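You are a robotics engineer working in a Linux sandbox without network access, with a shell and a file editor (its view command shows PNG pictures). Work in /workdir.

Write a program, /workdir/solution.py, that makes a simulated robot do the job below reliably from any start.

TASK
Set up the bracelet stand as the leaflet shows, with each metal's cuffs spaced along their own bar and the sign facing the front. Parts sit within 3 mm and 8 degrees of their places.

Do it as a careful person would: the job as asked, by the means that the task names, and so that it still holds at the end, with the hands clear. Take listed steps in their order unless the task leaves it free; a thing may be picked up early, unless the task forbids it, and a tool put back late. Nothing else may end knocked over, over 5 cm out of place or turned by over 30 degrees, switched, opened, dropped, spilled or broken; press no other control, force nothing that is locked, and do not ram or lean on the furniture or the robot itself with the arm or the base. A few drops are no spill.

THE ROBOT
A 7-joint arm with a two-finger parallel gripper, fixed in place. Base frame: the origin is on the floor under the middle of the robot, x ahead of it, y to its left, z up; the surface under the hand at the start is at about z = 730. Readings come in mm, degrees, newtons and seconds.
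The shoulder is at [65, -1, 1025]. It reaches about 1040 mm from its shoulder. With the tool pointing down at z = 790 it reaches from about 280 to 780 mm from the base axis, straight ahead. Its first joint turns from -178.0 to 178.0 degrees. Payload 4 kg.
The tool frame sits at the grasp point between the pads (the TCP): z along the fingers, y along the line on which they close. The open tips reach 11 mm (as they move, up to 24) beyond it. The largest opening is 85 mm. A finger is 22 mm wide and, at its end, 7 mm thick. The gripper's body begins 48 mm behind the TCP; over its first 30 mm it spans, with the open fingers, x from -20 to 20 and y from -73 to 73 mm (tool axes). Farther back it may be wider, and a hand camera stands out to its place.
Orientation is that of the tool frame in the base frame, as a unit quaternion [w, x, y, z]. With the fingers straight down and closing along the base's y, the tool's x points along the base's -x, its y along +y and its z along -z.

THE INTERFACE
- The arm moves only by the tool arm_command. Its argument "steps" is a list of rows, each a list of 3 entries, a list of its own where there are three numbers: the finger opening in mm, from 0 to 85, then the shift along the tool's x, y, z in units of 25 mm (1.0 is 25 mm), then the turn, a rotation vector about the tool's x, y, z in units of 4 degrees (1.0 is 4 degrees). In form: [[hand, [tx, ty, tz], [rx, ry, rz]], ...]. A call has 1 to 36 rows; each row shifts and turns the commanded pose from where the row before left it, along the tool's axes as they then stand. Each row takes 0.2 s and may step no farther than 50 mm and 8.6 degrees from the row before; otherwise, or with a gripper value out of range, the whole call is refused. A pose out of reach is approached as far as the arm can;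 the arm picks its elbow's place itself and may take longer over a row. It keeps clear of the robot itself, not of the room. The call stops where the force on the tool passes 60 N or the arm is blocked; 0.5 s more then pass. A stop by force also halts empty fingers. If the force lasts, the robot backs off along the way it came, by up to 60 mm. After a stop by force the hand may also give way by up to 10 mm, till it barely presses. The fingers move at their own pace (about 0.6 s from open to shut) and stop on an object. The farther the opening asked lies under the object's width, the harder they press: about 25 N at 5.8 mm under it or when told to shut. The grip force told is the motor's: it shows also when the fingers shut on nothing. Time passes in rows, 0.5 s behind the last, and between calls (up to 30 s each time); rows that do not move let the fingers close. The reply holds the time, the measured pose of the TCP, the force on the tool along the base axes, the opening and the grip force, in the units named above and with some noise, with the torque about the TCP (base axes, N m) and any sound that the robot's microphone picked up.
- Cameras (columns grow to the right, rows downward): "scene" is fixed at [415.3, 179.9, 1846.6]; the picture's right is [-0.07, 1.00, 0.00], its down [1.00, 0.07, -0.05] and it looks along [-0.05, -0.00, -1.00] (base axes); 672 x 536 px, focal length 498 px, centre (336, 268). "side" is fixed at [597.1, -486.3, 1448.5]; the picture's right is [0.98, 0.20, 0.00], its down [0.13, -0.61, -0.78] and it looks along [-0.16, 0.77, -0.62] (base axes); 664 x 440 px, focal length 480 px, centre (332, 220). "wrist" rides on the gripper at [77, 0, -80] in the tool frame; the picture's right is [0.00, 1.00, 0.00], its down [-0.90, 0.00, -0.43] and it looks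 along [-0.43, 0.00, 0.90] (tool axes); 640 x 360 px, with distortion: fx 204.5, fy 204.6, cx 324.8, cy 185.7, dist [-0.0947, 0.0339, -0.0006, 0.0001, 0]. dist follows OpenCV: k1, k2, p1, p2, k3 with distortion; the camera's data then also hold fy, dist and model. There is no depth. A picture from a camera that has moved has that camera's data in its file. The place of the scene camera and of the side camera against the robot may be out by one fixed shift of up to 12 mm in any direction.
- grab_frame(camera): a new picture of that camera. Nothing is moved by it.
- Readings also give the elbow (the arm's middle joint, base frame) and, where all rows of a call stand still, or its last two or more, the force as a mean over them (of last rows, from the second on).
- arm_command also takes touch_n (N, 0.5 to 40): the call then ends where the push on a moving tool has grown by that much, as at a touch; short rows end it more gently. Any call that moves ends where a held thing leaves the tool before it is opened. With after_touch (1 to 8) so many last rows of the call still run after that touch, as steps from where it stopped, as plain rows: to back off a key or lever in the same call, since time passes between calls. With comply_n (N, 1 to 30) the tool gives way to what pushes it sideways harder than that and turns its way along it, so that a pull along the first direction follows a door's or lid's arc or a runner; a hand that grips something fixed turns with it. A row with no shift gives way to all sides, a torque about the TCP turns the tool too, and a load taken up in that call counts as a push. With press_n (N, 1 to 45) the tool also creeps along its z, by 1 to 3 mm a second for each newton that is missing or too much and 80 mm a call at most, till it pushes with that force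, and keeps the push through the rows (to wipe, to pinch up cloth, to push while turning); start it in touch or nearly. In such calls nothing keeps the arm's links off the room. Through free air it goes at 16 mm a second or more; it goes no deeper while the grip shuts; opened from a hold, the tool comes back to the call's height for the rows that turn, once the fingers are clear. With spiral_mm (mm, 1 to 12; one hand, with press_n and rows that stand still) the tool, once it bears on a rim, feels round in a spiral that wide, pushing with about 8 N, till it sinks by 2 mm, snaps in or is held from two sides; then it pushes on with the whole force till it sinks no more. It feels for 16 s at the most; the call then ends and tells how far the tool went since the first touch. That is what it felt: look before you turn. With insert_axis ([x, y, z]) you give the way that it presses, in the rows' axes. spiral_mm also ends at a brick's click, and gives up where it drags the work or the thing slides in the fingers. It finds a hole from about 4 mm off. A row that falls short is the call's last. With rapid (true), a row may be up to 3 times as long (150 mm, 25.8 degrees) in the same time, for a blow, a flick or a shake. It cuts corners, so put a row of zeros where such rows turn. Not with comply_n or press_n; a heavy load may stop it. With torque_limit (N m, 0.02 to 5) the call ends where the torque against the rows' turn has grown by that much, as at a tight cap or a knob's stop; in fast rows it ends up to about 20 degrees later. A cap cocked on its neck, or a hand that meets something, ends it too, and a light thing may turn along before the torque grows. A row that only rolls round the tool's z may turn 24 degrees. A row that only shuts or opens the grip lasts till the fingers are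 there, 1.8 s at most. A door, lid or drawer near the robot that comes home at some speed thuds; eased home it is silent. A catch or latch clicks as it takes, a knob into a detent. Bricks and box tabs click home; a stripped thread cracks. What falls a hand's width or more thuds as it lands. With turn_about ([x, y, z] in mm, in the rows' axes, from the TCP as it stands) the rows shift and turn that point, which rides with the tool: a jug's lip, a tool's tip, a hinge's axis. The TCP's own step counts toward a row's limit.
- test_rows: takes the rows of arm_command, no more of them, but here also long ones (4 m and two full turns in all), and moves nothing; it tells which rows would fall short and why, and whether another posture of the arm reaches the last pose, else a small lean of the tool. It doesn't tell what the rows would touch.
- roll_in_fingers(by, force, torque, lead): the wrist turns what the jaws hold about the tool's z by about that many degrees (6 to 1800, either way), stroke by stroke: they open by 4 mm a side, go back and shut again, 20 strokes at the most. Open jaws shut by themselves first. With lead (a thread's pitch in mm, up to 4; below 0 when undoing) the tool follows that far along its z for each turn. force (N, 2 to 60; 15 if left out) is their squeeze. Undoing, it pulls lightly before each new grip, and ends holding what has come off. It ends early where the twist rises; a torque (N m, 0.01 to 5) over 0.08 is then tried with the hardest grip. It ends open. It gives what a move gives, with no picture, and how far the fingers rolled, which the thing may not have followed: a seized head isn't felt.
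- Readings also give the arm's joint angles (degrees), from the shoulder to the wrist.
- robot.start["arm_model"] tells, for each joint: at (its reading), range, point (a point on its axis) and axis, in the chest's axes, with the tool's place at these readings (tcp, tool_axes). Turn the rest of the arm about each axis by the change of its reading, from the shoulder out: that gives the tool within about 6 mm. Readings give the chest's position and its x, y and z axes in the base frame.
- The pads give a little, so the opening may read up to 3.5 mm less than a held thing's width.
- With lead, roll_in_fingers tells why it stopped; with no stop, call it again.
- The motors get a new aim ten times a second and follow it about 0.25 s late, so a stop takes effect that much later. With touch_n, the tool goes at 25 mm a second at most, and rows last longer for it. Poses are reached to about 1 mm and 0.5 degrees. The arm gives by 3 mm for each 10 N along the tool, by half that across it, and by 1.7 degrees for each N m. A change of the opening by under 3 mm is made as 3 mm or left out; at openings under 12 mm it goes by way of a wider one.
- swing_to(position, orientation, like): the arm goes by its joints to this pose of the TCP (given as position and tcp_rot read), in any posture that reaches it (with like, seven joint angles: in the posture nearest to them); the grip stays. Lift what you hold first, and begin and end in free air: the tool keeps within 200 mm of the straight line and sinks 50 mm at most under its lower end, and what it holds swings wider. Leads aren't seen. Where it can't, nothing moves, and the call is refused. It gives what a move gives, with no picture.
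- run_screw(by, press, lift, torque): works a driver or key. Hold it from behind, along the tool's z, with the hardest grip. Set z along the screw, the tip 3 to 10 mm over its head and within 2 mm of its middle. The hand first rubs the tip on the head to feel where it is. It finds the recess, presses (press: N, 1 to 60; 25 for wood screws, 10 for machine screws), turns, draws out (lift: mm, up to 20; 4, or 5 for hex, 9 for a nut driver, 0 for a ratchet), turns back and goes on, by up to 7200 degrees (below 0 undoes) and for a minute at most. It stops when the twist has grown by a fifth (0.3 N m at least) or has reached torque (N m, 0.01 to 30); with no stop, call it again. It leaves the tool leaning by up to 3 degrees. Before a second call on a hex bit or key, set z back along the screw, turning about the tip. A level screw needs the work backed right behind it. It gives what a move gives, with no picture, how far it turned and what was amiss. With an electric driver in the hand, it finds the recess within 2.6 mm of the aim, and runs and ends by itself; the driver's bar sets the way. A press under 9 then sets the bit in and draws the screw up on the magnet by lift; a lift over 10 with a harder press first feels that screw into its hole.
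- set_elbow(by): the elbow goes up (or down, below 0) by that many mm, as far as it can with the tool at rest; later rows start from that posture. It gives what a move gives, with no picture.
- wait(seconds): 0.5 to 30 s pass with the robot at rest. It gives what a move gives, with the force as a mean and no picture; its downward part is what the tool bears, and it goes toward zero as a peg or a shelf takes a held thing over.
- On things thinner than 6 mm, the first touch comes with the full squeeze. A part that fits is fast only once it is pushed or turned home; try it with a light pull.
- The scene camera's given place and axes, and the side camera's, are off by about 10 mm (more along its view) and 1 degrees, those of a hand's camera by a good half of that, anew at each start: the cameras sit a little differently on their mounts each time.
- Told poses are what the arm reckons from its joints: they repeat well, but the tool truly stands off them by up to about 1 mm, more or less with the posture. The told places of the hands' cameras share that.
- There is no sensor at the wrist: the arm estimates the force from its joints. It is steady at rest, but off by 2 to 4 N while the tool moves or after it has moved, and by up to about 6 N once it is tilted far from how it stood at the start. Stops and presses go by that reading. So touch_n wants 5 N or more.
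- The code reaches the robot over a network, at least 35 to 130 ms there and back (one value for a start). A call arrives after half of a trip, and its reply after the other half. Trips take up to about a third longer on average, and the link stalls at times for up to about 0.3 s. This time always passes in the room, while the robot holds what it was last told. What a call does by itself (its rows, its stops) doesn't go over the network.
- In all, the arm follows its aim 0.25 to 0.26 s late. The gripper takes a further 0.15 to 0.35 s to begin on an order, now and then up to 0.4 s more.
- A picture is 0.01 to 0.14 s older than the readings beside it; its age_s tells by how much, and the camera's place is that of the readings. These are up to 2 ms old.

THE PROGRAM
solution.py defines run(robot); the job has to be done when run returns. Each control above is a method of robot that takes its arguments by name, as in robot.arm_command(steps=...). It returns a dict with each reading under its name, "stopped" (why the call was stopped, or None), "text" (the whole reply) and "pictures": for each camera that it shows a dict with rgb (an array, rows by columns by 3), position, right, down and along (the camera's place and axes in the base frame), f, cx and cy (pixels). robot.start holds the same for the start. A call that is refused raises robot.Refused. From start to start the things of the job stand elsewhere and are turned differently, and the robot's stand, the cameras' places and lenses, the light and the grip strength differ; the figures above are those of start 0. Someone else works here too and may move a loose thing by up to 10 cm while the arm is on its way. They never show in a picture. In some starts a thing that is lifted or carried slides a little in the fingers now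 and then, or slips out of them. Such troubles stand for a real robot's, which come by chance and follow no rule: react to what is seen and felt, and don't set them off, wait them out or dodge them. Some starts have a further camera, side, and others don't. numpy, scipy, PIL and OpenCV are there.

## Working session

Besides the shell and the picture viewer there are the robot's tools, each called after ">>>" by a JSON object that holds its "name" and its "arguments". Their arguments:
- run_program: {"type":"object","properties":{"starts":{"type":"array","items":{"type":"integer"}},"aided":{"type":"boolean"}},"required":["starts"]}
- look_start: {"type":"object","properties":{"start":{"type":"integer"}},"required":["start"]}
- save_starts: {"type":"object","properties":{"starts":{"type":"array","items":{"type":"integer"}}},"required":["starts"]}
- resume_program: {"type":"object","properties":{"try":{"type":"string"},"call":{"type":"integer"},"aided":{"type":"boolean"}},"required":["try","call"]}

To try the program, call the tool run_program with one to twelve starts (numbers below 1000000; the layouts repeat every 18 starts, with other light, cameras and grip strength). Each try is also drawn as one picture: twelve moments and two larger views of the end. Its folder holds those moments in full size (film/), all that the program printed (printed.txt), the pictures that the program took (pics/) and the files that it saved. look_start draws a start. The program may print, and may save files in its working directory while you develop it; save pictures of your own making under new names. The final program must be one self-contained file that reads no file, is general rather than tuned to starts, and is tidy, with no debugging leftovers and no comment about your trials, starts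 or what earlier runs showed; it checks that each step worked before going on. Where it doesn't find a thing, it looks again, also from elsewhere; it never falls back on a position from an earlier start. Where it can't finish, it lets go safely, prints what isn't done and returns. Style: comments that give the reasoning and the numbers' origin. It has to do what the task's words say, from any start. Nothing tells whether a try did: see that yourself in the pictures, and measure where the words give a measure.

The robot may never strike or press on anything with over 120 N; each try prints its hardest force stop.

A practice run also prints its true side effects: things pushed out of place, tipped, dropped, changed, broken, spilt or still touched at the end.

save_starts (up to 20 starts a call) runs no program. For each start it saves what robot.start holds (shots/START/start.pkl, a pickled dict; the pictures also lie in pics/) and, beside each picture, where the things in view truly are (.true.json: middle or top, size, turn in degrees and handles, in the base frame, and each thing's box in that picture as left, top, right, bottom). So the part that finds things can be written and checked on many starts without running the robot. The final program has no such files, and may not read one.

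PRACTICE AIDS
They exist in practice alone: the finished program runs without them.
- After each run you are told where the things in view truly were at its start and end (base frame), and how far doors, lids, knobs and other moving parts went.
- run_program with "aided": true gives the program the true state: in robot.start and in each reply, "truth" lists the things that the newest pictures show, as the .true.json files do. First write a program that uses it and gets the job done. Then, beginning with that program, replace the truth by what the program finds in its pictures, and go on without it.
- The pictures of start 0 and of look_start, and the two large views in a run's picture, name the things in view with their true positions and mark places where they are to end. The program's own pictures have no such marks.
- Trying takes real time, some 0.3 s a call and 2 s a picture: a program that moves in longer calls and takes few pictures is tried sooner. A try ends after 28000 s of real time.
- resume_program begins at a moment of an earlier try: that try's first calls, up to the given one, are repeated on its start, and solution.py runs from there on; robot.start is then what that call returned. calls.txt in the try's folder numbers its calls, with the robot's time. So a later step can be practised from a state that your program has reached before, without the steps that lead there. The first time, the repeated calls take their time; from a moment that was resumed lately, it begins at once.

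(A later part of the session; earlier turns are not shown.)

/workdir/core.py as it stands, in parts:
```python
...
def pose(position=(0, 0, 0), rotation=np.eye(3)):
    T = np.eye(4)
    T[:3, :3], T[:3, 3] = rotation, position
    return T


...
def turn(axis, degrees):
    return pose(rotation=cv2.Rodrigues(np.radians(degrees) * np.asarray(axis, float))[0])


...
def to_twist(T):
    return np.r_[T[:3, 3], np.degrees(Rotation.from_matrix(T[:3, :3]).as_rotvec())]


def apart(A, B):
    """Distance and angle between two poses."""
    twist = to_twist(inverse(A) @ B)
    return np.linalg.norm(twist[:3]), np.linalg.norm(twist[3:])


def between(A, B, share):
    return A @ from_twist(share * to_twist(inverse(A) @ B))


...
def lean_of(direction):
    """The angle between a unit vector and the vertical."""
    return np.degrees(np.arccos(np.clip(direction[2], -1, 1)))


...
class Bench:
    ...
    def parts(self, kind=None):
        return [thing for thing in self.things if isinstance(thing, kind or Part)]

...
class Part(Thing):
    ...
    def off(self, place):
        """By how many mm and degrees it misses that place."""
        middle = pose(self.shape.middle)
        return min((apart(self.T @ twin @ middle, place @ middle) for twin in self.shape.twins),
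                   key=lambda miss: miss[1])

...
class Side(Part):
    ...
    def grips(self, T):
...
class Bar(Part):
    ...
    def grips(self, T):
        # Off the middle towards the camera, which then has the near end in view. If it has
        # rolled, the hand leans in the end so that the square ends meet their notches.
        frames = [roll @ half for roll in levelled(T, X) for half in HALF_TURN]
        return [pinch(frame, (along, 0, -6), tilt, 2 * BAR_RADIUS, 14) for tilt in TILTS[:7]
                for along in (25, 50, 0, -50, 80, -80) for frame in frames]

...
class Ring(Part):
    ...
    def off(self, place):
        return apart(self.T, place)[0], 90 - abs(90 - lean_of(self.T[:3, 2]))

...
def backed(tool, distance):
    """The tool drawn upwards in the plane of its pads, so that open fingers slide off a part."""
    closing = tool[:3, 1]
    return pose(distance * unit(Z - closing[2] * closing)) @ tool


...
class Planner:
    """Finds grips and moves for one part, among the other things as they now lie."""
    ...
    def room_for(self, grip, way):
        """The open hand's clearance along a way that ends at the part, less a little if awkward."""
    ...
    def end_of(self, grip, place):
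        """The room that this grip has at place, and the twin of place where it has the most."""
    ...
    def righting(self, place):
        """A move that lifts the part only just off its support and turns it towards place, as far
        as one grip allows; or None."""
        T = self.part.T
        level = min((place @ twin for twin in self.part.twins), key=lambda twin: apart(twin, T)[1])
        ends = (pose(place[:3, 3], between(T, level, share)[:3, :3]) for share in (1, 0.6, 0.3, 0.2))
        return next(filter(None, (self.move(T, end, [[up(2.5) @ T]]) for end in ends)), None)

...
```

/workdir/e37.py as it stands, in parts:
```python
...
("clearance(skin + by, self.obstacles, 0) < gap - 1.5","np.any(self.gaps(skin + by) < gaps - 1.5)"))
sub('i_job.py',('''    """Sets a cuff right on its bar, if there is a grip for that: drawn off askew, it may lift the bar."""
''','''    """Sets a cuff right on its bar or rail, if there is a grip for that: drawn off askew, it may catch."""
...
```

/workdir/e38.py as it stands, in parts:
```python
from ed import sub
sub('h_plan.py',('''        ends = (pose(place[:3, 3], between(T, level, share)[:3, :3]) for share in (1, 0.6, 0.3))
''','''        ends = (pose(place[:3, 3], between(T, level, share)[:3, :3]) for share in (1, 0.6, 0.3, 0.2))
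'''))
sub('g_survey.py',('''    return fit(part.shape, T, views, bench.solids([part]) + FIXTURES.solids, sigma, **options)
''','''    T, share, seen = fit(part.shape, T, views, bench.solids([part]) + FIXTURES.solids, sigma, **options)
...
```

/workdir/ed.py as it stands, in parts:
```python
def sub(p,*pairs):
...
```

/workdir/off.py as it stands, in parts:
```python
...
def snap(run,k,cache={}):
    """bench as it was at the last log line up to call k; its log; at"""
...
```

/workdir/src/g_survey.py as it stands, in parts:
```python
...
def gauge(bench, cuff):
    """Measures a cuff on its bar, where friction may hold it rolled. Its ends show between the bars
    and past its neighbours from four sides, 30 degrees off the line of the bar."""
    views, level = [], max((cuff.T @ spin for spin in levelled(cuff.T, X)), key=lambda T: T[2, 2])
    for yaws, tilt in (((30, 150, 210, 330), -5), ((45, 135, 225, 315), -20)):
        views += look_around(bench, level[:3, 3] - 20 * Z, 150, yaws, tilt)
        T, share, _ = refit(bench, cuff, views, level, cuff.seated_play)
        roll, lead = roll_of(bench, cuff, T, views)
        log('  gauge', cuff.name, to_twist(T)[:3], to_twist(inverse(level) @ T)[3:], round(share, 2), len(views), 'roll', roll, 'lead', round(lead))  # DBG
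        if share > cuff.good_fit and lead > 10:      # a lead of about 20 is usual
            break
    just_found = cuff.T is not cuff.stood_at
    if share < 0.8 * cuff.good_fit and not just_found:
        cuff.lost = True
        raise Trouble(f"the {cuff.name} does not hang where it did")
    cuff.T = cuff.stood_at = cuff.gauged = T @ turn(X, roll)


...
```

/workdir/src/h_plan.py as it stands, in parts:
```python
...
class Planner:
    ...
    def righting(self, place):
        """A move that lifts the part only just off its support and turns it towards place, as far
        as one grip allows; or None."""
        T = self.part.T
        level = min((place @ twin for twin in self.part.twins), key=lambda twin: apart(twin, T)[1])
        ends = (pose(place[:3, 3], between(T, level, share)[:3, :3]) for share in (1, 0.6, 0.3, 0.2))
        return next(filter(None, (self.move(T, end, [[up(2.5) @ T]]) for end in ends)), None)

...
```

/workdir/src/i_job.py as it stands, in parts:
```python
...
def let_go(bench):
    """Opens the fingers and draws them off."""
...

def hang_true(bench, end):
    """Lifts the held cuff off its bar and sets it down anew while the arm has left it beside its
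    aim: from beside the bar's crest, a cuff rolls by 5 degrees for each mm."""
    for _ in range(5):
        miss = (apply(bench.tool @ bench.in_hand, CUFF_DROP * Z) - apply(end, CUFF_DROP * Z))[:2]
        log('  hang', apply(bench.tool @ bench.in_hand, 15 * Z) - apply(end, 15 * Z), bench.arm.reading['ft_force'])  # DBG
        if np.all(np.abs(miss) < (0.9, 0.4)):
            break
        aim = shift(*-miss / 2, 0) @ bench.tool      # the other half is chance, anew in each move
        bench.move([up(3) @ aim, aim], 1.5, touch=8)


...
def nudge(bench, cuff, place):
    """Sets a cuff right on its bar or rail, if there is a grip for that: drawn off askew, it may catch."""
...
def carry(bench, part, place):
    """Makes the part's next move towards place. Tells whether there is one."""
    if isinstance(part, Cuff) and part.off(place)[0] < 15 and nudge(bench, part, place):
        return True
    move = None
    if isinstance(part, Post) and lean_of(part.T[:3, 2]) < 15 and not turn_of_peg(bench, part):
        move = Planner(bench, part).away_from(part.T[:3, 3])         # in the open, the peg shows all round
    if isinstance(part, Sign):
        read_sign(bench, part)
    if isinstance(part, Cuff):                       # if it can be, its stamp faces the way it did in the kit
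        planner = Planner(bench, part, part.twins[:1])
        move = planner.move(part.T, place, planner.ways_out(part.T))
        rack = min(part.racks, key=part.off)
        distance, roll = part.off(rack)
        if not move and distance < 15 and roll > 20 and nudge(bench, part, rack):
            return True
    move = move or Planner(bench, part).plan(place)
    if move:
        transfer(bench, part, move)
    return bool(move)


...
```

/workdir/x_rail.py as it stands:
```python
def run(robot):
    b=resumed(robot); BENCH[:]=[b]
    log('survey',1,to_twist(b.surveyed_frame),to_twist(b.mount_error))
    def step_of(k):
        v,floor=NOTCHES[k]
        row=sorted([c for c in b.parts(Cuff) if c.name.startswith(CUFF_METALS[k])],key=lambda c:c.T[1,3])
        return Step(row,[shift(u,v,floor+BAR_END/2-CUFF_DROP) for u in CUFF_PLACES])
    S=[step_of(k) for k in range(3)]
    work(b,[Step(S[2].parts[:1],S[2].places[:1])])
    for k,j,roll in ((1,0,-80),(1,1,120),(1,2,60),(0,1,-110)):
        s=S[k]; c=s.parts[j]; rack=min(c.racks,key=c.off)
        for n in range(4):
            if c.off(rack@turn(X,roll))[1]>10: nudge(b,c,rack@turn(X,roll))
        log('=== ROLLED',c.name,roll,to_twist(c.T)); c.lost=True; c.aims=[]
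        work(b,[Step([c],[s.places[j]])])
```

```bash
cd /workdir && cat > e39.py <<'EOF'
from ed import sub
sub('i_job.py',('''nudge(bench, part, rack):
            return True
''','''nudge(bench, part, rack):
            gauge(bench, part)
            return True
'''))
sub('g_survey.py',('''    """Measures a cuff on its bar, where friction may hold it rolled. Its ends show between the bars
''','''    """Measures a hanging cuff, which friction may hold rolled. Its ends show between the bars
'''))
EOF
python3 e39.py; sed -i 's/((1,0,-80),(1,1,120),(1,2,60),(0,1,-110))/((1,1,110),(1,2,65))/' x_rail.py; python3 build.py dbg.py x_state.py x_rail.py x_run.py; cat > t84.py <<'EOF'
from off import *
b,lg,at=snap('044_start147',678)
c=[p for p in b.parts(Cuff) if lean_of(p.T[:3,2])>60][0]
rack=min(c.racks,key=c.off); print(c.off(rack),to_twist(c.T))
for T in (c.T,c.T@turn(Z,180)):
    c.T=T; P=Planner(b,c,c.twins[:1]); m=P.righting(rack); print(m and (m.room,to_twist(m.place)))
    level=min((rack@t for t in c.twins),key=lambda t:apart(t,T)[1]); end=pose(rack[:3,3],between(T,level,.3)[:3,:3])
    R=[(round(float(P.room_for(g,[backed(T@g.T,by) for by in (62,20,0)])),1),round(float(P.end_of(g,end)[0]),1),round(float(P.room_for(g,[backed(end@g.T,by) for by in (62,20,0)])),1)) for g in P.grips(T)]
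    print([r for r in R if r[0]>0.7])
EOF
OMP_NUM_THREADS=1 python3 t84.py
```

```text
(np.float64(1.731209070642615), np.float64(91.45943169584922)) [335.42  27.93  17.39 -91.46   0.29  -0.05]
None
[(1.2, -inf, -inf), (4.8, -inf, -inf), (4.4, -inf, -inf)]
None
[(1.2, -inf, -inf), (4.4, -inf, -inf), (4.8, -inf, -inf)]
```

>>> {"name": "resume_program", "arguments": {"try": "041_start147", "call": 333}}

```text
start 147: the program ran to its end; ended at 1967 s after 579 calls; force stops 0; side effects: none; picture: runs/045_start147/film.png
truly, at the start (base frame, mm): stepped side middle [252.0, 654.0, 811.0], turned -45.0 degrees; stepped side middle [286.0, 620.0, 811.0], turned -45.0 degrees; velvet bar middle [316.0, 576.0, 751.0], turned 45.0 degrees; velvet bar middle [355.0, 537.0, 751.0], turned 45.0 degrees; velvet bar middle [394.0, 499.0, 751.0], turned 45.0 degrees; copper cuff middle [728.0, 122.0, 776.0], turned -45.0 degrees; copper cuff middle [623.0, 86.0, 776.0], turned -45.0 degrees; copper cuff middle [832.0, 159.0, 776.0], turned -45.0 degrees; brass cuff middle [691.0, 18.0, 776.0], turned -45.0 degrees; brass cuff middle [694.0, 156.0, 776.0], turned -45.0 degrees; brass cuff middle [798.0, 193.0, 776.0], turned -45.0 degrees; aluminium cuff middle [764.0, 227.0, 776.0], turned -45.0 degrees; aluminium cuff middle [762.0, 88.0, 776.0], turned -45.0 degrees; aluminium cuff middle [657.0, 52.0, 776.0], turned -45.0 degrees; shop sign middle [230.0, 433.0, 760.0], turned -45.0 degrees; ring post middle [593.0, 444.0, 776.0], turned 62.0 degrees
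truly, at the end (base frame, mm): stepped side middle [398.0, 408.0, 816.0], turned -45.0 degrees; stepped side middle [540.0, 267.0, 816.0], turned -45.0 degrees; velvet bar middle [513.0, 381.0, 878.0], turned -45.0 degrees; velvet bar middle [469.0, 338.0, 848.0], turned 135.0 degrees; velvet bar middle [424.0, 294.0, 818.0], turned -45.0 degrees; copper cuff middle [728.0, 122.0, 776.0], turned -45.0 degrees; copper cuff middle [623.0, 86.0, 776.0], turned -45.0 degrees; copper cuff middle [832.0, 159.0, 776.0], turned -45.0 degrees; brass cuff middle [691.0, 18.0, 776.0], turned -45.0 degrees; brass cuff middle [469.0, 337.0, 835.0], turned -45.0 degrees; brass cuff middle [508.0, 298.0, 835.0], turned -45.0 degrees; aluminium cuff middle [764.0, 227.0, 776.0], turned -45.0 degrees; aluminium cuff middle [762.0, 88.0, 776.0], turned -45.0 degrees; aluminium cuff middle [474.0, 420.0, 865.0], turned -45.0 degrees; shop sign middle [230.0, 433.0, 760.0], turned -45.0 degrees; ring post middle [593.0, 444.0, 776.0], turned 62.0 degrees
Trouble: the brass cuff catches on something.
```

```bash
cd /workdir; grep -E "TROUBLE|stock|plan|sunk|slid|touch |ROLLED|confirm|gauge" runs/045_start147/log.txt | sed 's/  */ /g; s/np.float64//g' | cut -c1-130 | head -70
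```

```text
[1] plan nudge aluminium cuff 4.7 13 [ 335. -70. 16.8 -107.31 0.74 -0.34]
[32] gauge aluminium cuff [335.24 -72.12 17.76] [-0. -0.48 -0.62] 0.44 4 roll -112 lead 28
[45] gauge aluminium cuff [335.15 -72.11 17.72] [-0. -0.35 -0.54] 0.45 8 roll -112 lead 57
[45] plan nudge aluminium cuff 3.2 13 [335. -70. 16.8 -78.4 0.48 -0.43]
[74] gauge aluminium cuff [335.55 -72.48 18.03] [ 0. -0.87 0.04] 0.48 4 roll -83 lead 31
[87] gauge aluminium cuff [335.48 -72.45 18.02] [ 0. -0.81 -0.03] 0.48 8 roll -83 lead 62
[87] plan nudge aluminium cuff 4.8 13 [335. -70. 16.8 -58.1 0.15 -0.41]
[116] gauge aluminium cuff [335.92 -71.66 17.59] [-0. -0.7 1.09] 0.53 4 roll -62 lead 31
[116] plan nudge aluminium cuff 2.5 13 [335. -70. 16.8 -0. -0. 0. ]
[125] slid [-1.42 0.04 -3.3 0. 2.55 -0.03]
[127] touch [335.63 -92.21 46.23] [-2.6, -2.4, 2.0]
[146] gauge aluminium cuff [336.18 -71.24 17.96] [-0. -0.56 -0.58] 0.51 4 roll -6 lead 47
[146] plan aluminium cuff 4.2 13 1 [-55. 62. 105.8 0. 0. 0. ]
[155] slid [ 0.46 -0.04 3.51 0.01 -0.72 0.01]
[155] sunk 3.9
[157] slid [ 0.76 -0.12 4.56 -0.02 -0.04 0.06]
[157] sunk 4.4
[159] slid [-0.1 -0.09 -3.15 -0.03 -4.76 0.09]
[162] slid [ 0.59 0.12 -5.47 0.01 1.29 0.18]
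[181] gauge aluminium cuff [-55.01 61.28 107.3 ] [-0. -0.93 0.53] 0.7 4 roll -1 lead 16
[181] plan nudge brass cuff 4.9 13 [287. 30. 16.8 33.05 -0.15 -0.29]
[196] plan nudge brass cuff 4.9 13 [287. 30. 16.8 79.34 0.14 -0.23]
[210] plan nudge brass cuff 4.7 13 [287. 30. 16.8 110. 0. -0. ]
[225] === ROLLED brass cuff 110 [286.08 30.19 17.11 110.2 1.29 0.07]
[237] stock 0.89 [ 0.02 -0.2 0.32 -0.02 0.02 0.01]
[249] confirm brass cuff [ 287.34 31.93 18.05 -0.51 -153.26 93.68] 0.81 0.41 3 0.5
[249] plan nudge brass cuff 4.4 13 [287. 30. 16.8 81.99 -0.27 -0.32]
[281] gauge brass cuff [286.56 32.26 17.48] [ 0. -0.13 1. ] 0.58 4 roll 89 lead 39
[281] plan nudge brass cuff 3.1 13 [287. 30. 16.8 35.6 0.09 0.11]
[315] gauge brass cuff [287.65 31.88 17.24] [ 0. -0.25 -0.17] 0.63 4 roll 38 lead 37
[315] plan brass cuff 4.3 13 3 [ 0. 0. 75.8 0. 0. 0. ]
[357] gauge brass cuff [-0.48 -3.65 77.16] [-0. 0. 0.46] 0.7 4 roll -12 lead 3
[372] gauge brass cuff [-0.44 -3.56 77.36] [ 0. -0.3 0.21] 0.71 8 roll -12 lead 24
[372] plan nudge brass cuff 4.2 13 [ 0. 0. 75.8 -0. 0. -0. ]
[381] slid [ 0.07 -0.07 0.5 -0.01 2.7 -0.06]
[400] gauge brass cuff [ 0.66 -1.34 77.32] [ 0. 0.28 -0.6 ] 0.8 4 roll -2 lead 14
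[400] plan nudge brass cuff 4.8 13 [335. 130. 16.8 39.02 0.08 0.03]
[416] plan nudge brass cuff 4.1 13 [335. 130. 16.8 65. -0. 0. ]
[433] === ROLLED brass cuff 65 [334.71 130.02 16.73 65.24 0.1 -0.55]
[444] stock 0.85 [-0. 0.01 0.5 -0.06 0.07 0.02]
[454] confirm brass cuff [ 336.2 131.54 17.96 -0.27 -104.02 146.41] 0.88 0.4 3 0.7
[454] plan nudge brass cuff 4.2 13 [335. 130. 16.8 49.55 -0.13 -0.3 ]
[484] gauge brass cuff [335.99 130.78 18.06] [-0. -0.1 -0.72] 0.69 4 roll 51 lead 34
[484] plan brass cuff 0.8 13 3 [55. 0. 75.8 0. 0. 0. ]
[494] touch [334.25 66.79 72.34] [-1.0, 1.1, -1.2]
[495] TROUBLE the brass cuff catches on something [334.04 66.58 71.94] 1780.7
[509] stock 0.87 [ 0.09 -0.06 -0.08 -0.02 -0.01 -0.01]
[519] confirm brass cuff [337.24 131.45 17.59 -0.16 -91.16 154.72] 0.85 0.39 3 0.3
[519] plan nudge brass cuff 4.6 13 [335. 130. 16.8 42.71 -0.08 -0.31]
[546] gauge brass cuff [335. 130.2 17.86] [ 0. 0.25 -0.09] 0.72 4 roll 41 lead 39
[546] plan brass cuff 4.5 13 3 [55. 0. 75.8 0. 0. 0. ]
[579] gauge brass cuff [54.93 -1.74 77.05] [ 0. -1.14 0.05] 0.73 4 roll -2 lead 27
```

```bash
cd /workdir && cat > e40.py <<'EOF'
from ed import sub
sub('h_plan.py',('''        ends = (pose(place[:3, 3], between(T, level, share)[:3, :3]) for share in (1, 0.6, 0.3, 0.2))
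''','''        # Once let go, it may roll back by some degrees: a smaller step than 15 would gain too little.
        shares = [1, 0.6] + [share for share in (0.3, 0.2) if share * apart(level, T)[1] > 15]
        ends = (pose(place[:3, 3], between(T, level, share)[:3, :3]) for share in shares)
'''))
sub('i_job.py',('''        rack = min(part.racks, key=part.off)
        distance, roll = part.off(rack)
        if not move and distance < 15 and roll > 20 and nudge(bench, part, rack):
            gauge(bench, part)
            return True
''',''),('''    if isinstance(part, Cuff) and part.off(place)[0] < 15 and nudge(bench, part, place):
        return True
''','''    if isinstance(part, Cuff):
        for hanger, least_roll in ((place, 0), (min(part.racks, key=part.off), 20)):
            distance, roll = part.off(hanger)
            if distance < 15 and roll >= least_roll and nudge(bench, part, hanger):
                return True
'''),('''        hang_true(bench, end)
        let_go(bench)
''','''        hang_true(bench, end)
        let_go(bench)
        gauge(bench, cuff)
'''))
EOF
python3 e40.py; python3 build.py dbg.py x_run.py; python3 names.py | grep -v "unused local"; awk 'length>110 && !/# DBG/ {print FILENAME": "FNR": "$0}' src/*.py; cp -r src src_v12
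```

```text
unused globals ['run']
unused methods []
stored never loaded []
```

>>> {"name": "run_program", "arguments": {"starts": [150,151,152,153,154,155,156,157,158,159]}}

```text
start 150: the program ran to its end; ended at 4273 s after 1917 calls; force stops 0; side effects: none; picture: runs/046_start150/film.png
truly, at the start (base frame, mm): stepped side middle [441.0, 284.0, 811.0], turned -90.0 degrees; stepped side middle [441.0, 236.0, 811.0], turned -90.0 degrees; velvet bar middle [431.0, 184.0, 751.0], turned 0.0 degrees; velvet bar middle [431.0, 129.0, 751.0], turned 0.0 degrees; velvet bar middle [431.0, 74.0, 751.0], turned 0.0 degrees; copper cuff middle [401.0, -428.0, 776.0], turned -90.0 degrees; copper cuff middle [301.0, -380.0, 776.0], turned -90.0 degrees; copper cuff middle [501.0, -476.0, 776.0], turned -90.0 degrees; brass cuff middle [301.0, -476.0, 776.0], turned -90.0 degrees; brass cuff middle [401.0, -380.0, 776.0], turned -90.0 degrees; brass cuff middle [501.0, -428.0, 776.0], turned -90.0 degrees; aluminium cuff middle [501.0, -380.0, 776.0], turned -90.0 degrees; aluminium cuff middle [401.0, -476.0, 776.0], turned -90.0 degrees; aluminium cuff middle [301.0, -428.0, 776.0], turned -90.0 degrees; shop sign middle [269.0, 144.0, 760.0], turned -90.0 degrees; ring post middle [532.0, -329.0, 776.0], turned 55.0 degrees
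truly, at the end (base frame, mm): stepped side middle [370.0, 7.0, 816.0], turned -90.0 degrees; stepped side middle [370.0, -193.0, 816.0], turned -90.0 degrees; velvet bar middle [432.0, -92.0, 878.0], turned -90.0 degrees; velvet bar middle [370.0, -93.0, 848.0], turned -90.0 degrees; velvet bar middle [308.0, -93.0, 818.0], turned -90.0 degrees; copper cuff middle [308.0, -93.0, 805.0], turned -90.0 degrees; copper cuff middle [308.0, -39.0, 805.0], turned -90.0 degrees; copper cuff middle [308.0, -148.0, 805.0], turned -90.0 degrees; brass cuff middle [370.0, -38.0, 835.0], turned -90.0 degrees; brass cuff middle [370.0, -148.0, 835.0], turned -91.0 degrees; brass cuff middle [370.0, -93.0, 835.0], turned -90.0 degrees; aluminium cuff middle [433.0, -149.0, 865.0], turned -90.0 degrees; aluminium cuff middle [433.0, -94.0, 865.0], turned -90.0 degrees; aluminium cuff middle [432.0, -37.0, 865.0], turned -90.0 degrees; shop sign middle [267.0, -93.0, 765.0], turned -90.0 degrees; ring post middle [331.0, -253.0, 782.0], turned -90.0 degrees
Trouble: the brass cuff slipped out of the fingers.
Trouble: the fingers met something at the brass cuff.
Trouble: the fingers met something at the brass cuff.
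Trouble: the brass cuff slipped out of the fingers.
Trouble: the brass cuff slipped out of the fingers.
Trouble: the brass cuff slipped out of the fingers.
Trouble: the sign slipped out of the fingers.
Trouble: the sign slipped out of the fingers.
The stand is set up.

start 151: the program ran to its end; ended at 1494 s after 807 calls; force stops 0; side effects: none; picture: runs/046_start151/film.png
truly, at the start (base frame, mm): stepped side middle [491.0, 334.0, 811.0], turned -90.0 degrees; stepped side middle [491.0, 286.0, 811.0], turned -90.0 degrees; velvet bar middle [481.0, 234.0, 751.0], turned 0.0 degrees; velvet bar middle [481.0, 179.0, 751.0], turned 0.0 degrees; velvet bar middle [481.0, 124.0, 751.0], turned 0.0 degrees; copper cuff middle [451.0, -378.0, 776.0], turned -90.0 degrees; copper cuff middle [351.0, -330.0, 776.0], turned -90.0 degrees; copper cuff middle [551.0, -426.0, 776.0], turned -90.0 degrees; brass cuff middle [351.0, -426.0, 776.0], turned -90.0 degrees; brass cuff middle [451.0, -330.0, 776.0], turned -90.0 degrees; brass cuff middle [551.0, -378.0, 776.0], turned -90.0 degrees; aluminium cuff middle [551.0, -330.0, 776.0], turned -90.0 degrees; aluminium cuff middle [451.0, -426.0, 776.0], turned -90.0 degrees; aluminium cuff middle [351.0, -378.0, 776.0], turned -90.0 degrees; shop sign middle [319.0, 194.0, 760.0], turned -90.0 degrees; ring post middle [643.0, 92.0, 767.0], turned -41.0 degrees
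truly, at the end (base frame, mm): stepped side middle [421.0, 57.0, 816.0], turned -90.0 degrees; stepped side middle [420.0, -143.0, 816.0], turned -90.0 degrees; velvet bar middle [483.0, -42.0, 878.0], turned -90.0 degrees; velvet bar middle [421.0, -43.0, 848.0], turned -90.0 degrees; velvet bar middle [359.0, -43.0, 818.0], turned -90.0 degrees; copper cuff middle [360.0, -43.0, 805.0], turned -90.0 degrees; copper cuff middle [360.0, 12.0, 805.0], turned -90.0 degrees; copper cuff middle [359.0, -98.0, 805.0], turned -90.0 degrees; brass cuff middle [421.0, 13.0, 835.0], turned -88.0 degrees; brass cuff middle [420.0, -43.0, 835.0], turned -90.0 degrees; brass cuff middle [420.0, -99.0, 835.0], turned -90.0 degrees; aluminium cuff middle [482.0, -98.0, 865.0], turned -90.0 degrees; aluminium cuff middle [483.0, -43.0, 865.0], turned -89.0 degrees; aluminium cuff middle [483.0, 12.0, 865.0], turned -90.0 degrees; shop sign middle [317.0, -43.0, 765.0], turned -90.0 degrees; ring post middle [381.0, -203.0, 782.0], turned -90.0 degrees
Trouble: the side slipped out of the fingers.
The stand is set up.

start 152: the program ran to its end; ended at 1503 s after 786 calls; force stops 0; side effects: none; picture: runs/046_start152/film.png
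truly, at the start (base frame, mm): stepped side middle [252.0, 513.0, 811.0], turned -45.0 degrees; stepped side middle [286.0, 479.0, 811.0], turned -45.0 degrees; velvet bar middle [316.0, 435.0, 751.0], turned 45.0 degrees; velvet bar middle [355.0, 396.0, 751.0], turned 45.0 degrees; velvet bar middle [394.0, 357.0, 751.0], turned 45.0 degrees; copper cuff middle [728.0, -19.0, 776.0], turned -45.0 degrees; copper cuff middle [623.0, -56.0, 776.0], turned -45.0 degrees; copper cuff middle [832.0, 18.0, 776.0], turned -45.0 degrees; brass cuff middle [691.0, -124.0, 776.0], turned -45.0 degrees; brass cuff middle [694.0, 15.0, 776.0], turned -45.0 degrees; brass cuff middle [798.0, 52.0, 776.0], turned -45.0 degrees; aluminium cuff middle [764.0, 86.0, 776.0], turned -45.0 degrees; aluminium cuff middle [762.0, -53.0, 776.0], turned -45.0 degrees; aluminium cuff middle [657.0, -90.0, 776.0], turned -45.0 degrees; shop sign middle [230.0, 292.0, 760.0], turned -45.0 degrees; ring post middle [631.0, 3.0, 776.0], turned 48.0 degrees
truly, at the end (base frame, mm): stepped side middle [399.0, 267.0, 816.0], turned -45.0 degrees; stepped side middle [540.0, 126.0, 816.0], turned -45.0 degrees; velvet bar middle [513.0, 240.0, 878.0], turned -45.0 degrees; velvet bar middle [469.0, 197.0, 848.0], turned -45.0 degrees; velvet bar middle [425.0, 153.0, 818.0], turned -45.0 degrees; copper cuff middle [426.0, 152.0, 805.0], turned -45.0 degrees; copper cuff middle [386.0, 191.0, 805.0], turned -44.0 degrees; copper cuff middle [465.0, 113.0, 805.0], turned -44.0 degrees; brass cuff middle [430.0, 236.0, 835.0], turned -44.0 degrees; brass cuff middle [469.0, 197.0, 835.0], turned -44.0 degrees; brass cuff middle [508.0, 158.0, 835.0], turned -44.0 degrees; aluminium cuff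 middle [552.0, 202.0, 865.0], turned -45.0 degrees; aluminium cuff middle [513.0, 240.0, 865.0], turned -45.0 degrees; aluminium cuff middle [475.0, 279.0, 865.0], turned -45.0 degrees; shop sign middle [397.0, 123.0, 765.0], turned -45.0 degrees; ring post middle [555.0, 55.0, 782.0], turned 45.0 degrees
Trouble: the fingers met something at the bar.
The stand is set up.

start 153: the program ran to its end; ended at 1272 s after 659 calls; force stops 0; side effects: none; picture: runs/046_start153/film.png
truly, at the start (base frame, mm): stepped side middle [217.0, 619.0, 811.0], turned -45.0 degrees; stepped side middle [251.0, 585.0, 811.0], turned -45.0 degrees; velvet bar middle [281.0, 541.0, 751.0], turned 45.0 degrees; velvet bar middle [320.0, 502.0, 751.0], turned 45.0 degrees; velvet bar middle [359.0, 463.0, 751.0], turned 45.0 degrees; copper cuff middle [692.0, 87.0, 776.0], turned -45.0 degrees; copper cuff middle [588.0, 50.0, 776.0], turned -45.0 degrees; copper cuff middle [797.0, 124.0, 776.0], turned -45.0 degrees; brass cuff middle [655.0, -18.0, 776.0], turned -45.0 degrees; brass cuff middle [658.0, 121.0, 776.0], turned -45.0 degrees; brass cuff middle [763.0, 158.0, 776.0], turned -45.0 degrees; aluminium cuff middle [729.0, 192.0, 776.0], turned -45.0 degrees; aluminium cuff middle [726.0, 53.0, 776.0], turned -45.0 degrees; aluminium cuff middle [622.0, 16.0, 776.0], turned -45.0 degrees; shop sign middle [194.0, 398.0, 760.0], turned -45.0 degrees; ring post middle [510.0, 560.0, 767.0], turned 20.0 degrees
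truly, at the end (base frame, mm): stepped side middle [364.0, 373.0, 816.0], turned -45.0 degrees; stepped side middle [505.0, 232.0, 816.0], turned -45.0 degrees; velvet bar middle [478.0, 347.0, 878.0], turned -45.0 degrees; velvet bar middle [434.0, 303.0, 848.0], turned -45.0 degrees; velvet bar middle [390.0, 260.0, 818.0], turned -45.0 degrees; copper cuff middle [391.0, 259.0, 805.0], turned -44.0 degrees; copper cuff middle [352.0, 298.0, 805.0], turned -44.0 degrees; copper cuff middle [430.0, 220.0, 805.0], turned -45.0 degrees; brass cuff middle [395.0, 341.0, 835.0], turned -45.0 degrees; brass cuff middle [435.0, 303.0, 835.0], turned -43.0 degrees; brass cuff middle [473.0, 264.0, 835.0], turned -46.0 degrees; aluminium cuff middle [517.0, 308.0, 865.0], turned -44.0 degrees; aluminium cuff middle [478.0, 346.0, 865.0], turned -45.0 degrees; aluminium cuff middle [439.0, 385.0, 865.0], turned -45.0 degrees; shop sign middle [361.0, 229.0, 765.0], turned -45.0 degrees; ring post middle [519.0, 161.0, 782.0], turned -45.0 degrees
Trouble: the side slipped out of the fingers.
The stand is set up.

start 154: the program ran to its end; ended at 1306 s after 689 calls; force stops 0; side effects: none; picture: runs/046_start154/film.png
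truly, at the start (base frame, mm): stepped side middle [491.0, 284.0, 811.0], turned -90.0 degrees; stepped side middle [491.0, 236.0, 811.0], turned -90.0 degrees; velvet bar middle [481.0, 184.0, 751.0], turned 0.0 degrees; velvet bar middle [481.0, 129.0, 751.0], turned 0.0 degrees; velvet bar middle [481.0, 74.0, 751.0], turned 0.0 degrees; copper cuff middle [451.0, -428.0, 776.0], turned -90.0 degrees; copper cuff middle [351.0, -380.0, 776.0], turned -90.0 degrees; copper cuff middle [551.0, -476.0, 776.0], turned -90.0 degrees; brass cuff middle [351.0, -476.0, 776.0], turned -90.0 degrees; brass cuff middle [451.0, -380.0, 776.0], turned -90.0 degrees; brass cuff middle [551.0, -428.0, 776.0], turned -90.0 degrees; aluminium cuff middle [551.0, -380.0, 776.0], turned -90.0 degrees; aluminium cuff middle [451.0, -476.0, 776.0], turned -90.0 degrees; aluminium cuff middle [351.0, -428.0, 776.0], turned -90.0 degrees; shop sign middle [319.0, 144.0, 760.0], turned -90.0 degrees; ring post middle [630.0, -291.0, 767.0], turned -18.0 degrees
truly, at the end (base frame, mm): stepped side middle [421.0, 7.0, 816.0], turned -90.0 degrees; stepped side middle [421.0, -193.0, 816.0], turned -90.0 degrees; velvet bar middle [483.0, -93.0, 878.0], turned -90.0 degrees; velvet bar middle [421.0, -93.0, 848.0], turned -90.0 degrees; velvet bar middle [359.0, -93.0, 818.0], turned -90.0 degrees; copper cuff middle [359.0, -94.0, 805.0], turned -90.0 degrees; copper cuff middle [359.0, -38.0, 805.0], turned -90.0 degrees; copper cuff middle [359.0, -147.0, 805.0], turned -89.0 degrees; brass cuff middle [420.0, -38.0, 835.0], turned -89.0 degrees; brass cuff middle [421.0, -92.0, 835.0], turned -89.0 degrees; brass cuff middle [421.0, -148.0, 835.0], turned -90.0 degrees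; aluminium cuff middle [483.0, -148.0, 865.0], turned -90.0 degrees; aluminium cuff middle [483.0, -94.0, 865.0], turned -90.0 degrees; aluminium cuff middle [484.0, -39.0, 865.0], turned -90.0 degrees; shop sign middle [317.0, -93.0, 765.0], turned -90.0 degrees; ring post middle [381.0, -253.0, 782.0], turned 91.0 degrees
Trouble: the fingers, at 0 mm, do not hold the bar as they should.
The stand is set up.

start 155: the program ran to its end; ended at 1165 s after 599 calls; force stops 0; side effects: none; picture: runs/046_start155/film.png
truly, at the start (base frame, mm): stepped side middle [441.0, 184.0, 811.0], turned -90.0 degrees; stepped side middle [441.0, 136.0, 811.0], turned -90.0 degrees; velvet bar middle [431.0, 84.0, 751.0], turned 0.0 degrees; velvet bar middle [431.0, 29.0, 751.0], turned 0.0 degrees; velvet bar middle [431.0, -26.0, 751.0], turned 0.0 degrees; copper cuff middle [401.0, -528.0, 776.0], turned -90.0 degrees; copper cuff middle [301.0, -480.0, 776.0], turned -90.0 degrees; copper cuff middle [501.0, -576.0, 776.0], turned -90.0 degrees; brass cuff middle [301.0, -576.0, 776.0], turned -90.0 degrees; brass cuff middle [401.0, -480.0, 776.0], turned -90.0 degrees; brass cuff middle [501.0, -528.0, 776.0], turned -90.0 degrees; aluminium cuff middle [501.0, -480.0, 776.0], turned -90.0 degrees; aluminium cuff middle [401.0, -576.0, 776.0], turned -90.0 degrees; aluminium cuff middle [301.0, -528.0, 776.0], turned -90.0 degrees; shop sign middle [269.0, 44.0, 760.0], turned -90.0 degrees; ring post middle [589.0, 3.0, 767.0], turned 102.0 degrees
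truly, at the end (base frame, mm): stepped side middle [371.0, -93.0, 816.0], turned -90.0 degrees; stepped side middle [371.0, -293.0, 816.0], turned -90.0 degrees; velvet bar middle [433.0, -193.0, 878.0], turned -90.0 degrees; velvet bar middle [371.0, -193.0, 848.0], turned -90.0 degrees; velvet bar middle [309.0, -193.0, 818.0], turned -90.0 degrees; copper cuff middle [309.0, -193.0, 805.0], turned -90.0 degrees; copper cuff middle [309.0, -139.0, 805.0], turned -90.0 degrees; copper cuff middle [309.0, -248.0, 805.0], turned -89.0 degrees; brass cuff middle [371.0, -138.0, 835.0], turned -90.0 degrees; brass cuff middle [370.0, -192.0, 835.0], turned -90.0 degrees; brass cuff middle [370.0, -248.0, 835.0], turned -89.0 degrees; aluminium cuff middle [433.0, -248.0, 865.0], turned -89.0 degrees; aluminium cuff middle [433.0, -193.0, 865.0], turned -90.0 degrees; aluminium cuff middle [433.0, -139.0, 865.0], turned -90.0 degrees; shop sign middle [267.0, -193.0, 765.0], turned -90.0 degrees; ring post middle [331.0, -353.0, 782.0], turned -90.0 degrees
The stand is set up.

start 156: the program ran to its end; ended at 1186 s after 642 calls; force stops 0; side effects: none; picture: runs/046_start156/film.png
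truly, at the start (base frame, mm): stepped side middle [441.0, 284.0, 811.0], turned -90.0 degrees; stepped side middle [441.0, 236.0, 811.0], turned -90.0 degrees; velvet bar middle [431.0, 184.0, 751.0], turned 0.0 degrees; velvet bar middle [431.0, 129.0, 751.0], turned 0.0 degrees; velvet bar middle [431.0, 74.0, 751.0], turned 0.0 degrees; copper cuff middle [401.0, -428.0, 776.0], turned -90.0 degrees; copper cuff middle [301.0, -380.0, 776.0], turned -90.0 degrees; copper cuff middle [501.0, -476.0, 776.0], turned -90.0 degrees; brass cuff middle [301.0, -476.0, 776.0], turned -90.0 degrees; brass cuff middle [401.0, -380.0, 776.0], turned -90.0 degrees; brass cuff middle [501.0, -428.0, 776.0], turned -90.0 degrees; aluminium cuff middle [501.0, -380.0, 776.0], turned -90.0 degrees; aluminium cuff middle [401.0, -476.0, 776.0], turned -90.0 degrees; aluminium cuff middle [301.0, -428.0, 776.0], turned -90.0 degrees; shop sign middle [269.0, 144.0, 760.0], turned -90.0 degrees; ring post middle [546.0, -40.0, 776.0], turned -157.0 degrees
truly, at the end (base frame, mm): stepped side middle [371.0, 7.0, 816.0], turned -90.0 degrees; stepped side middle [371.0, -193.0, 816.0], turned -90.0 degrees; velvet bar middle [433.0, -92.0, 878.0], turned -90.0 degrees; velvet bar middle [371.0, -93.0, 848.0], turned -90.0 degrees; velvet bar middle [309.0, -93.0, 818.0], turned -90.0 degrees; copper cuff middle [308.0, -94.0, 805.0], turned -90.0 degrees; copper cuff middle [309.0, -38.0, 805.0], turned -88.0 degrees; copper cuff middle [309.0, -148.0, 805.0], turned -90.0 degrees; brass cuff middle [371.0, -38.0, 835.0], turned -89.0 degrees; brass cuff middle [371.0, -93.0, 835.0], turned -89.0 degrees; brass cuff middle [371.0, -148.0, 835.0], turned -89.0 degrees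; aluminium cuff middle [433.0, -149.0, 865.0], turned -90.0 degrees; aluminium cuff middle [433.0, -92.0, 865.0], turned -90.0 degrees; aluminium cuff middle [433.0, -37.0, 865.0], turned -90.0 degrees; shop sign middle [267.0, -93.0, 765.0], turned -90.0 degrees; ring post middle [331.0, -253.0, 782.0], turned 90.0 degrees
The stand is set up.

start 157: the program ran to its end; ended at 1093 s after 589 calls; force stops 0; side effects: none; picture: runs/046_start157/film.png
truly, at the start (base frame, mm): stepped side middle [491.0, 384.0, 811.0], turned -90.0 degrees; stepped side middle [491.0, 336.0, 811.0], turned -90.0 degrees; velvet bar middle [481.0, 284.0, 751.0], turned 0.0 degrees; velvet bar middle [481.0, 229.0, 751.0], turned 0.0 degrees; velvet bar middle [481.0, 174.0, 751.0], turned 0.0 degrees; copper cuff middle [451.0, -328.0, 776.0], turned -90.0 degrees; copper cuff middle [351.0, -280.0, 776.0], turned -90.0 degrees; copper cuff middle [551.0, -376.0, 776.0], turned -90.0 degrees; brass cuff middle [351.0, -376.0, 776.0], turned -90.0 degrees; brass cuff middle [451.0, -280.0, 776.0], turned -90.0 degrees; brass cuff middle [551.0, -328.0, 776.0], turned -90.0 degrees; aluminium cuff middle [551.0, -280.0, 776.0], turned -90.0 degrees; aluminium cuff middle [451.0, -376.0, 776.0], turned -90.0 degrees; aluminium cuff middle [351.0, -328.0, 776.0], turned -90.0 degrees; shop sign middle [319.0, 244.0, 760.0], turned -90.0 degrees; ring post middle [585.0, -73.0, 776.0], turned 81.0 degrees
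truly, at the end (base frame, mm): stepped side middle [421.0, 107.0, 816.0], turned -90.0 degrees; stepped side middle [421.0, -93.0, 816.0], turned -90.0 degrees; velvet bar middle [483.0, 8.0, 878.0], turned -90.0 degrees; velvet bar middle [421.0, 7.0, 848.0], turned -90.0 degrees; velvet bar middle [359.0, 8.0, 818.0], turned -90.0 degrees; copper cuff middle [359.0, 7.0, 805.0], turned -90.0 degrees; copper cuff middle [359.0, 62.0, 805.0], turned -90.0 degrees; copper cuff middle [359.0, -47.0, 805.0], turned -90.0 degrees; brass cuff middle [421.0, 62.0, 835.0], turned -89.0 degrees; brass cuff middle [420.0, 8.0, 835.0], turned -89.0 degrees; brass cuff middle [421.0, -47.0, 835.0], turned -90.0 degrees; aluminium cuff middle [483.0, -48.0, 865.0], turned -89.0 degrees; aluminium cuff middle [483.0, 8.0, 865.0], turned -89.0 degrees; aluminium cuff middle [483.0, 62.0, 865.0], turned -89.0 degrees; shop sign middle [317.0, 7.0, 765.0], turned -90.0 degrees; ring post middle [381.0, -153.0, 782.0], turned 0.0 degrees
The stand is set up.

start 158: the program ran to its end; ended at 1147 s after 613 calls; force stops 0; side effects: none; picture: runs/046_start158/film.png
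truly, at the start (base frame, mm): stepped side middle [111.0, 654.0, 811.0], turned -45.0 degrees; stepped side middle [145.0, 620.0, 811.0], turned -45.0 degrees; velvet bar middle [175.0, 576.0, 751.0], turned 45.0 degrees; velvet bar middle [214.0, 537.0, 751.0], turned 45.0 degrees; velvet bar middle [252.0, 499.0, 751.0], turned 45.0 degrees; copper cuff middle [586.0, 122.0, 776.0], turned -45.0 degrees; copper cuff middle [482.0, 86.0, 776.0], turned -45.0 degrees; copper cuff middle [691.0, 159.0, 776.0], turned -45.0 degrees; brass cuff middle [549.0, 18.0, 776.0], turned -45.0 degrees; brass cuff middle [552.0, 156.0, 776.0], turned -45.0 degrees; brass cuff middle [657.0, 193.0, 776.0], turned -45.0 degrees; aluminium cuff middle [623.0, 227.0, 776.0], turned -45.0 degrees; aluminium cuff middle [620.0, 88.0, 776.0], turned -45.0 degrees; aluminium cuff middle [515.0, 52.0, 776.0], turned -45.0 degrees; shop sign middle [88.0, 433.0, 760.0], turned -45.0 degrees; ring post middle [641.0, 345.0, 767.0], turned 140.0 degrees
truly, at the end (base frame, mm): stepped side middle [258.0, 409.0, 816.0], turned -45.0 degrees; stepped side middle [399.0, 267.0, 816.0], turned -45.0 degrees; velvet bar middle [373.0, 381.0, 878.0], turned 135.0 degrees; velvet bar middle [329.0, 338.0, 848.0], turned 135.0 degrees; velvet bar middle [285.0, 294.0, 818.0], turned 135.0 degrees; copper cuff middle [285.0, 294.0, 805.0], turned -45.0 degrees; copper cuff middle [245.0, 333.0, 805.0], turned -44.0 degrees; copper cuff middle [323.0, 256.0, 805.0], turned -44.0 degrees; brass cuff middle [289.0, 377.0, 835.0], turned -45.0 degrees; brass cuff middle [328.0, 338.0, 835.0], turned -45.0 degrees; brass cuff middle [368.0, 299.0, 835.0], turned -45.0 degrees; aluminium cuff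 middle [411.0, 343.0, 865.0], turned -45.0 degrees; aluminium cuff middle [372.0, 381.0, 865.0], turned -45.0 degrees; aluminium cuff middle [333.0, 421.0, 865.0], turned -45.0 degrees; shop sign middle [255.0, 264.0, 765.0], turned -45.0 degrees; ring post middle [413.0, 196.0, 782.0], turned 45.0 degrees
The stand is set up.

start 159: the program ran to its end; ended at 1874 s after 890 calls; force stops 0; side effects: none; picture: runs/046_start159/film.png
truly, at the start (base frame, mm): stepped side middle [441.0, 284.0, 811.0], turned -90.0 degrees; stepped side middle [441.0, 236.0, 811.0], turned -90.0 degrees; velvet bar middle [431.0, 184.0, 751.0], turned 0.0 degrees; velvet bar middle [431.0, 129.0, 751.0], turned 0.0 degrees; velvet bar middle [431.0, 74.0, 751.0], turned 0.0 degrees; copper cuff middle [401.0, -428.0, 776.0], turned -90.0 degrees; copper cuff middle [301.0, -380.0, 776.0], turned -90.0 degrees; copper cuff middle [501.0, -476.0, 776.0], turned -90.0 degrees; brass cuff middle [301.0, -476.0, 776.0], turned -90.0 degrees; brass cuff middle [401.0, -380.0, 776.0], turned -90.0 degrees; brass cuff middle [501.0, -428.0, 776.0], turned -90.0 degrees; aluminium cuff middle [501.0, -380.0, 776.0], turned -90.0 degrees; aluminium cuff middle [401.0, -476.0, 776.0], turned -90.0 degrees; aluminium cuff middle [301.0, -428.0, 776.0], turned -90.0 degrees; shop sign middle [269.0, 144.0, 760.0], turned -90.0 degrees; ring post middle [572.0, -155.0, 767.0], turned -123.0 degrees
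truly, at the end (base frame, mm): stepped side middle [371.0, 7.0, 816.0], turned -90.0 degrees; stepped side middle [371.0, -193.0, 816.0], turned -90.0 degrees; velvet bar middle [433.0, -92.0, 878.0], turned -90.0 degrees; velvet bar middle [371.0, -93.0, 848.0], turned -90.0 degrees; velvet bar middle [309.0, -93.0, 818.0], turned -90.0 degrees; copper cuff middle [309.0, -93.0, 805.0], turned -89.0 degrees; copper cuff middle [309.0, -38.0, 805.0], turned -89.0 degrees; copper cuff middle [309.0, -148.0, 805.0], turned -89.0 degrees; brass cuff middle [371.0, -38.0, 835.0], turned -90.0 degrees; brass cuff middle [371.0, -94.0, 835.0], turned -90.0 degrees; brass cuff middle [371.0, -148.0, 835.0], turned -90.0 degrees; aluminium cuff middle [433.0, -149.0, 865.0], turned -89.0 degrees; aluminium cuff middle [433.0, -93.0, 865.0], turned -90.0 degrees; aluminium cuff middle [432.0, -39.0, 865.0], turned -90.0 degrees; shop sign middle [267.0, -94.0, 765.0], turned -90.0 degrees; ring post middle [331.0, -253.0, 782.0], turned -180.0 degrees
Trouble: the side slipped out of the fingers.
Trouble: the aluminium cuff slipped out of the fingers.
Trouble: the copper cuff slipped out of the fingers.
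Trouble: the copper cuff slipped out of the fingers.
The stand is set up.
```

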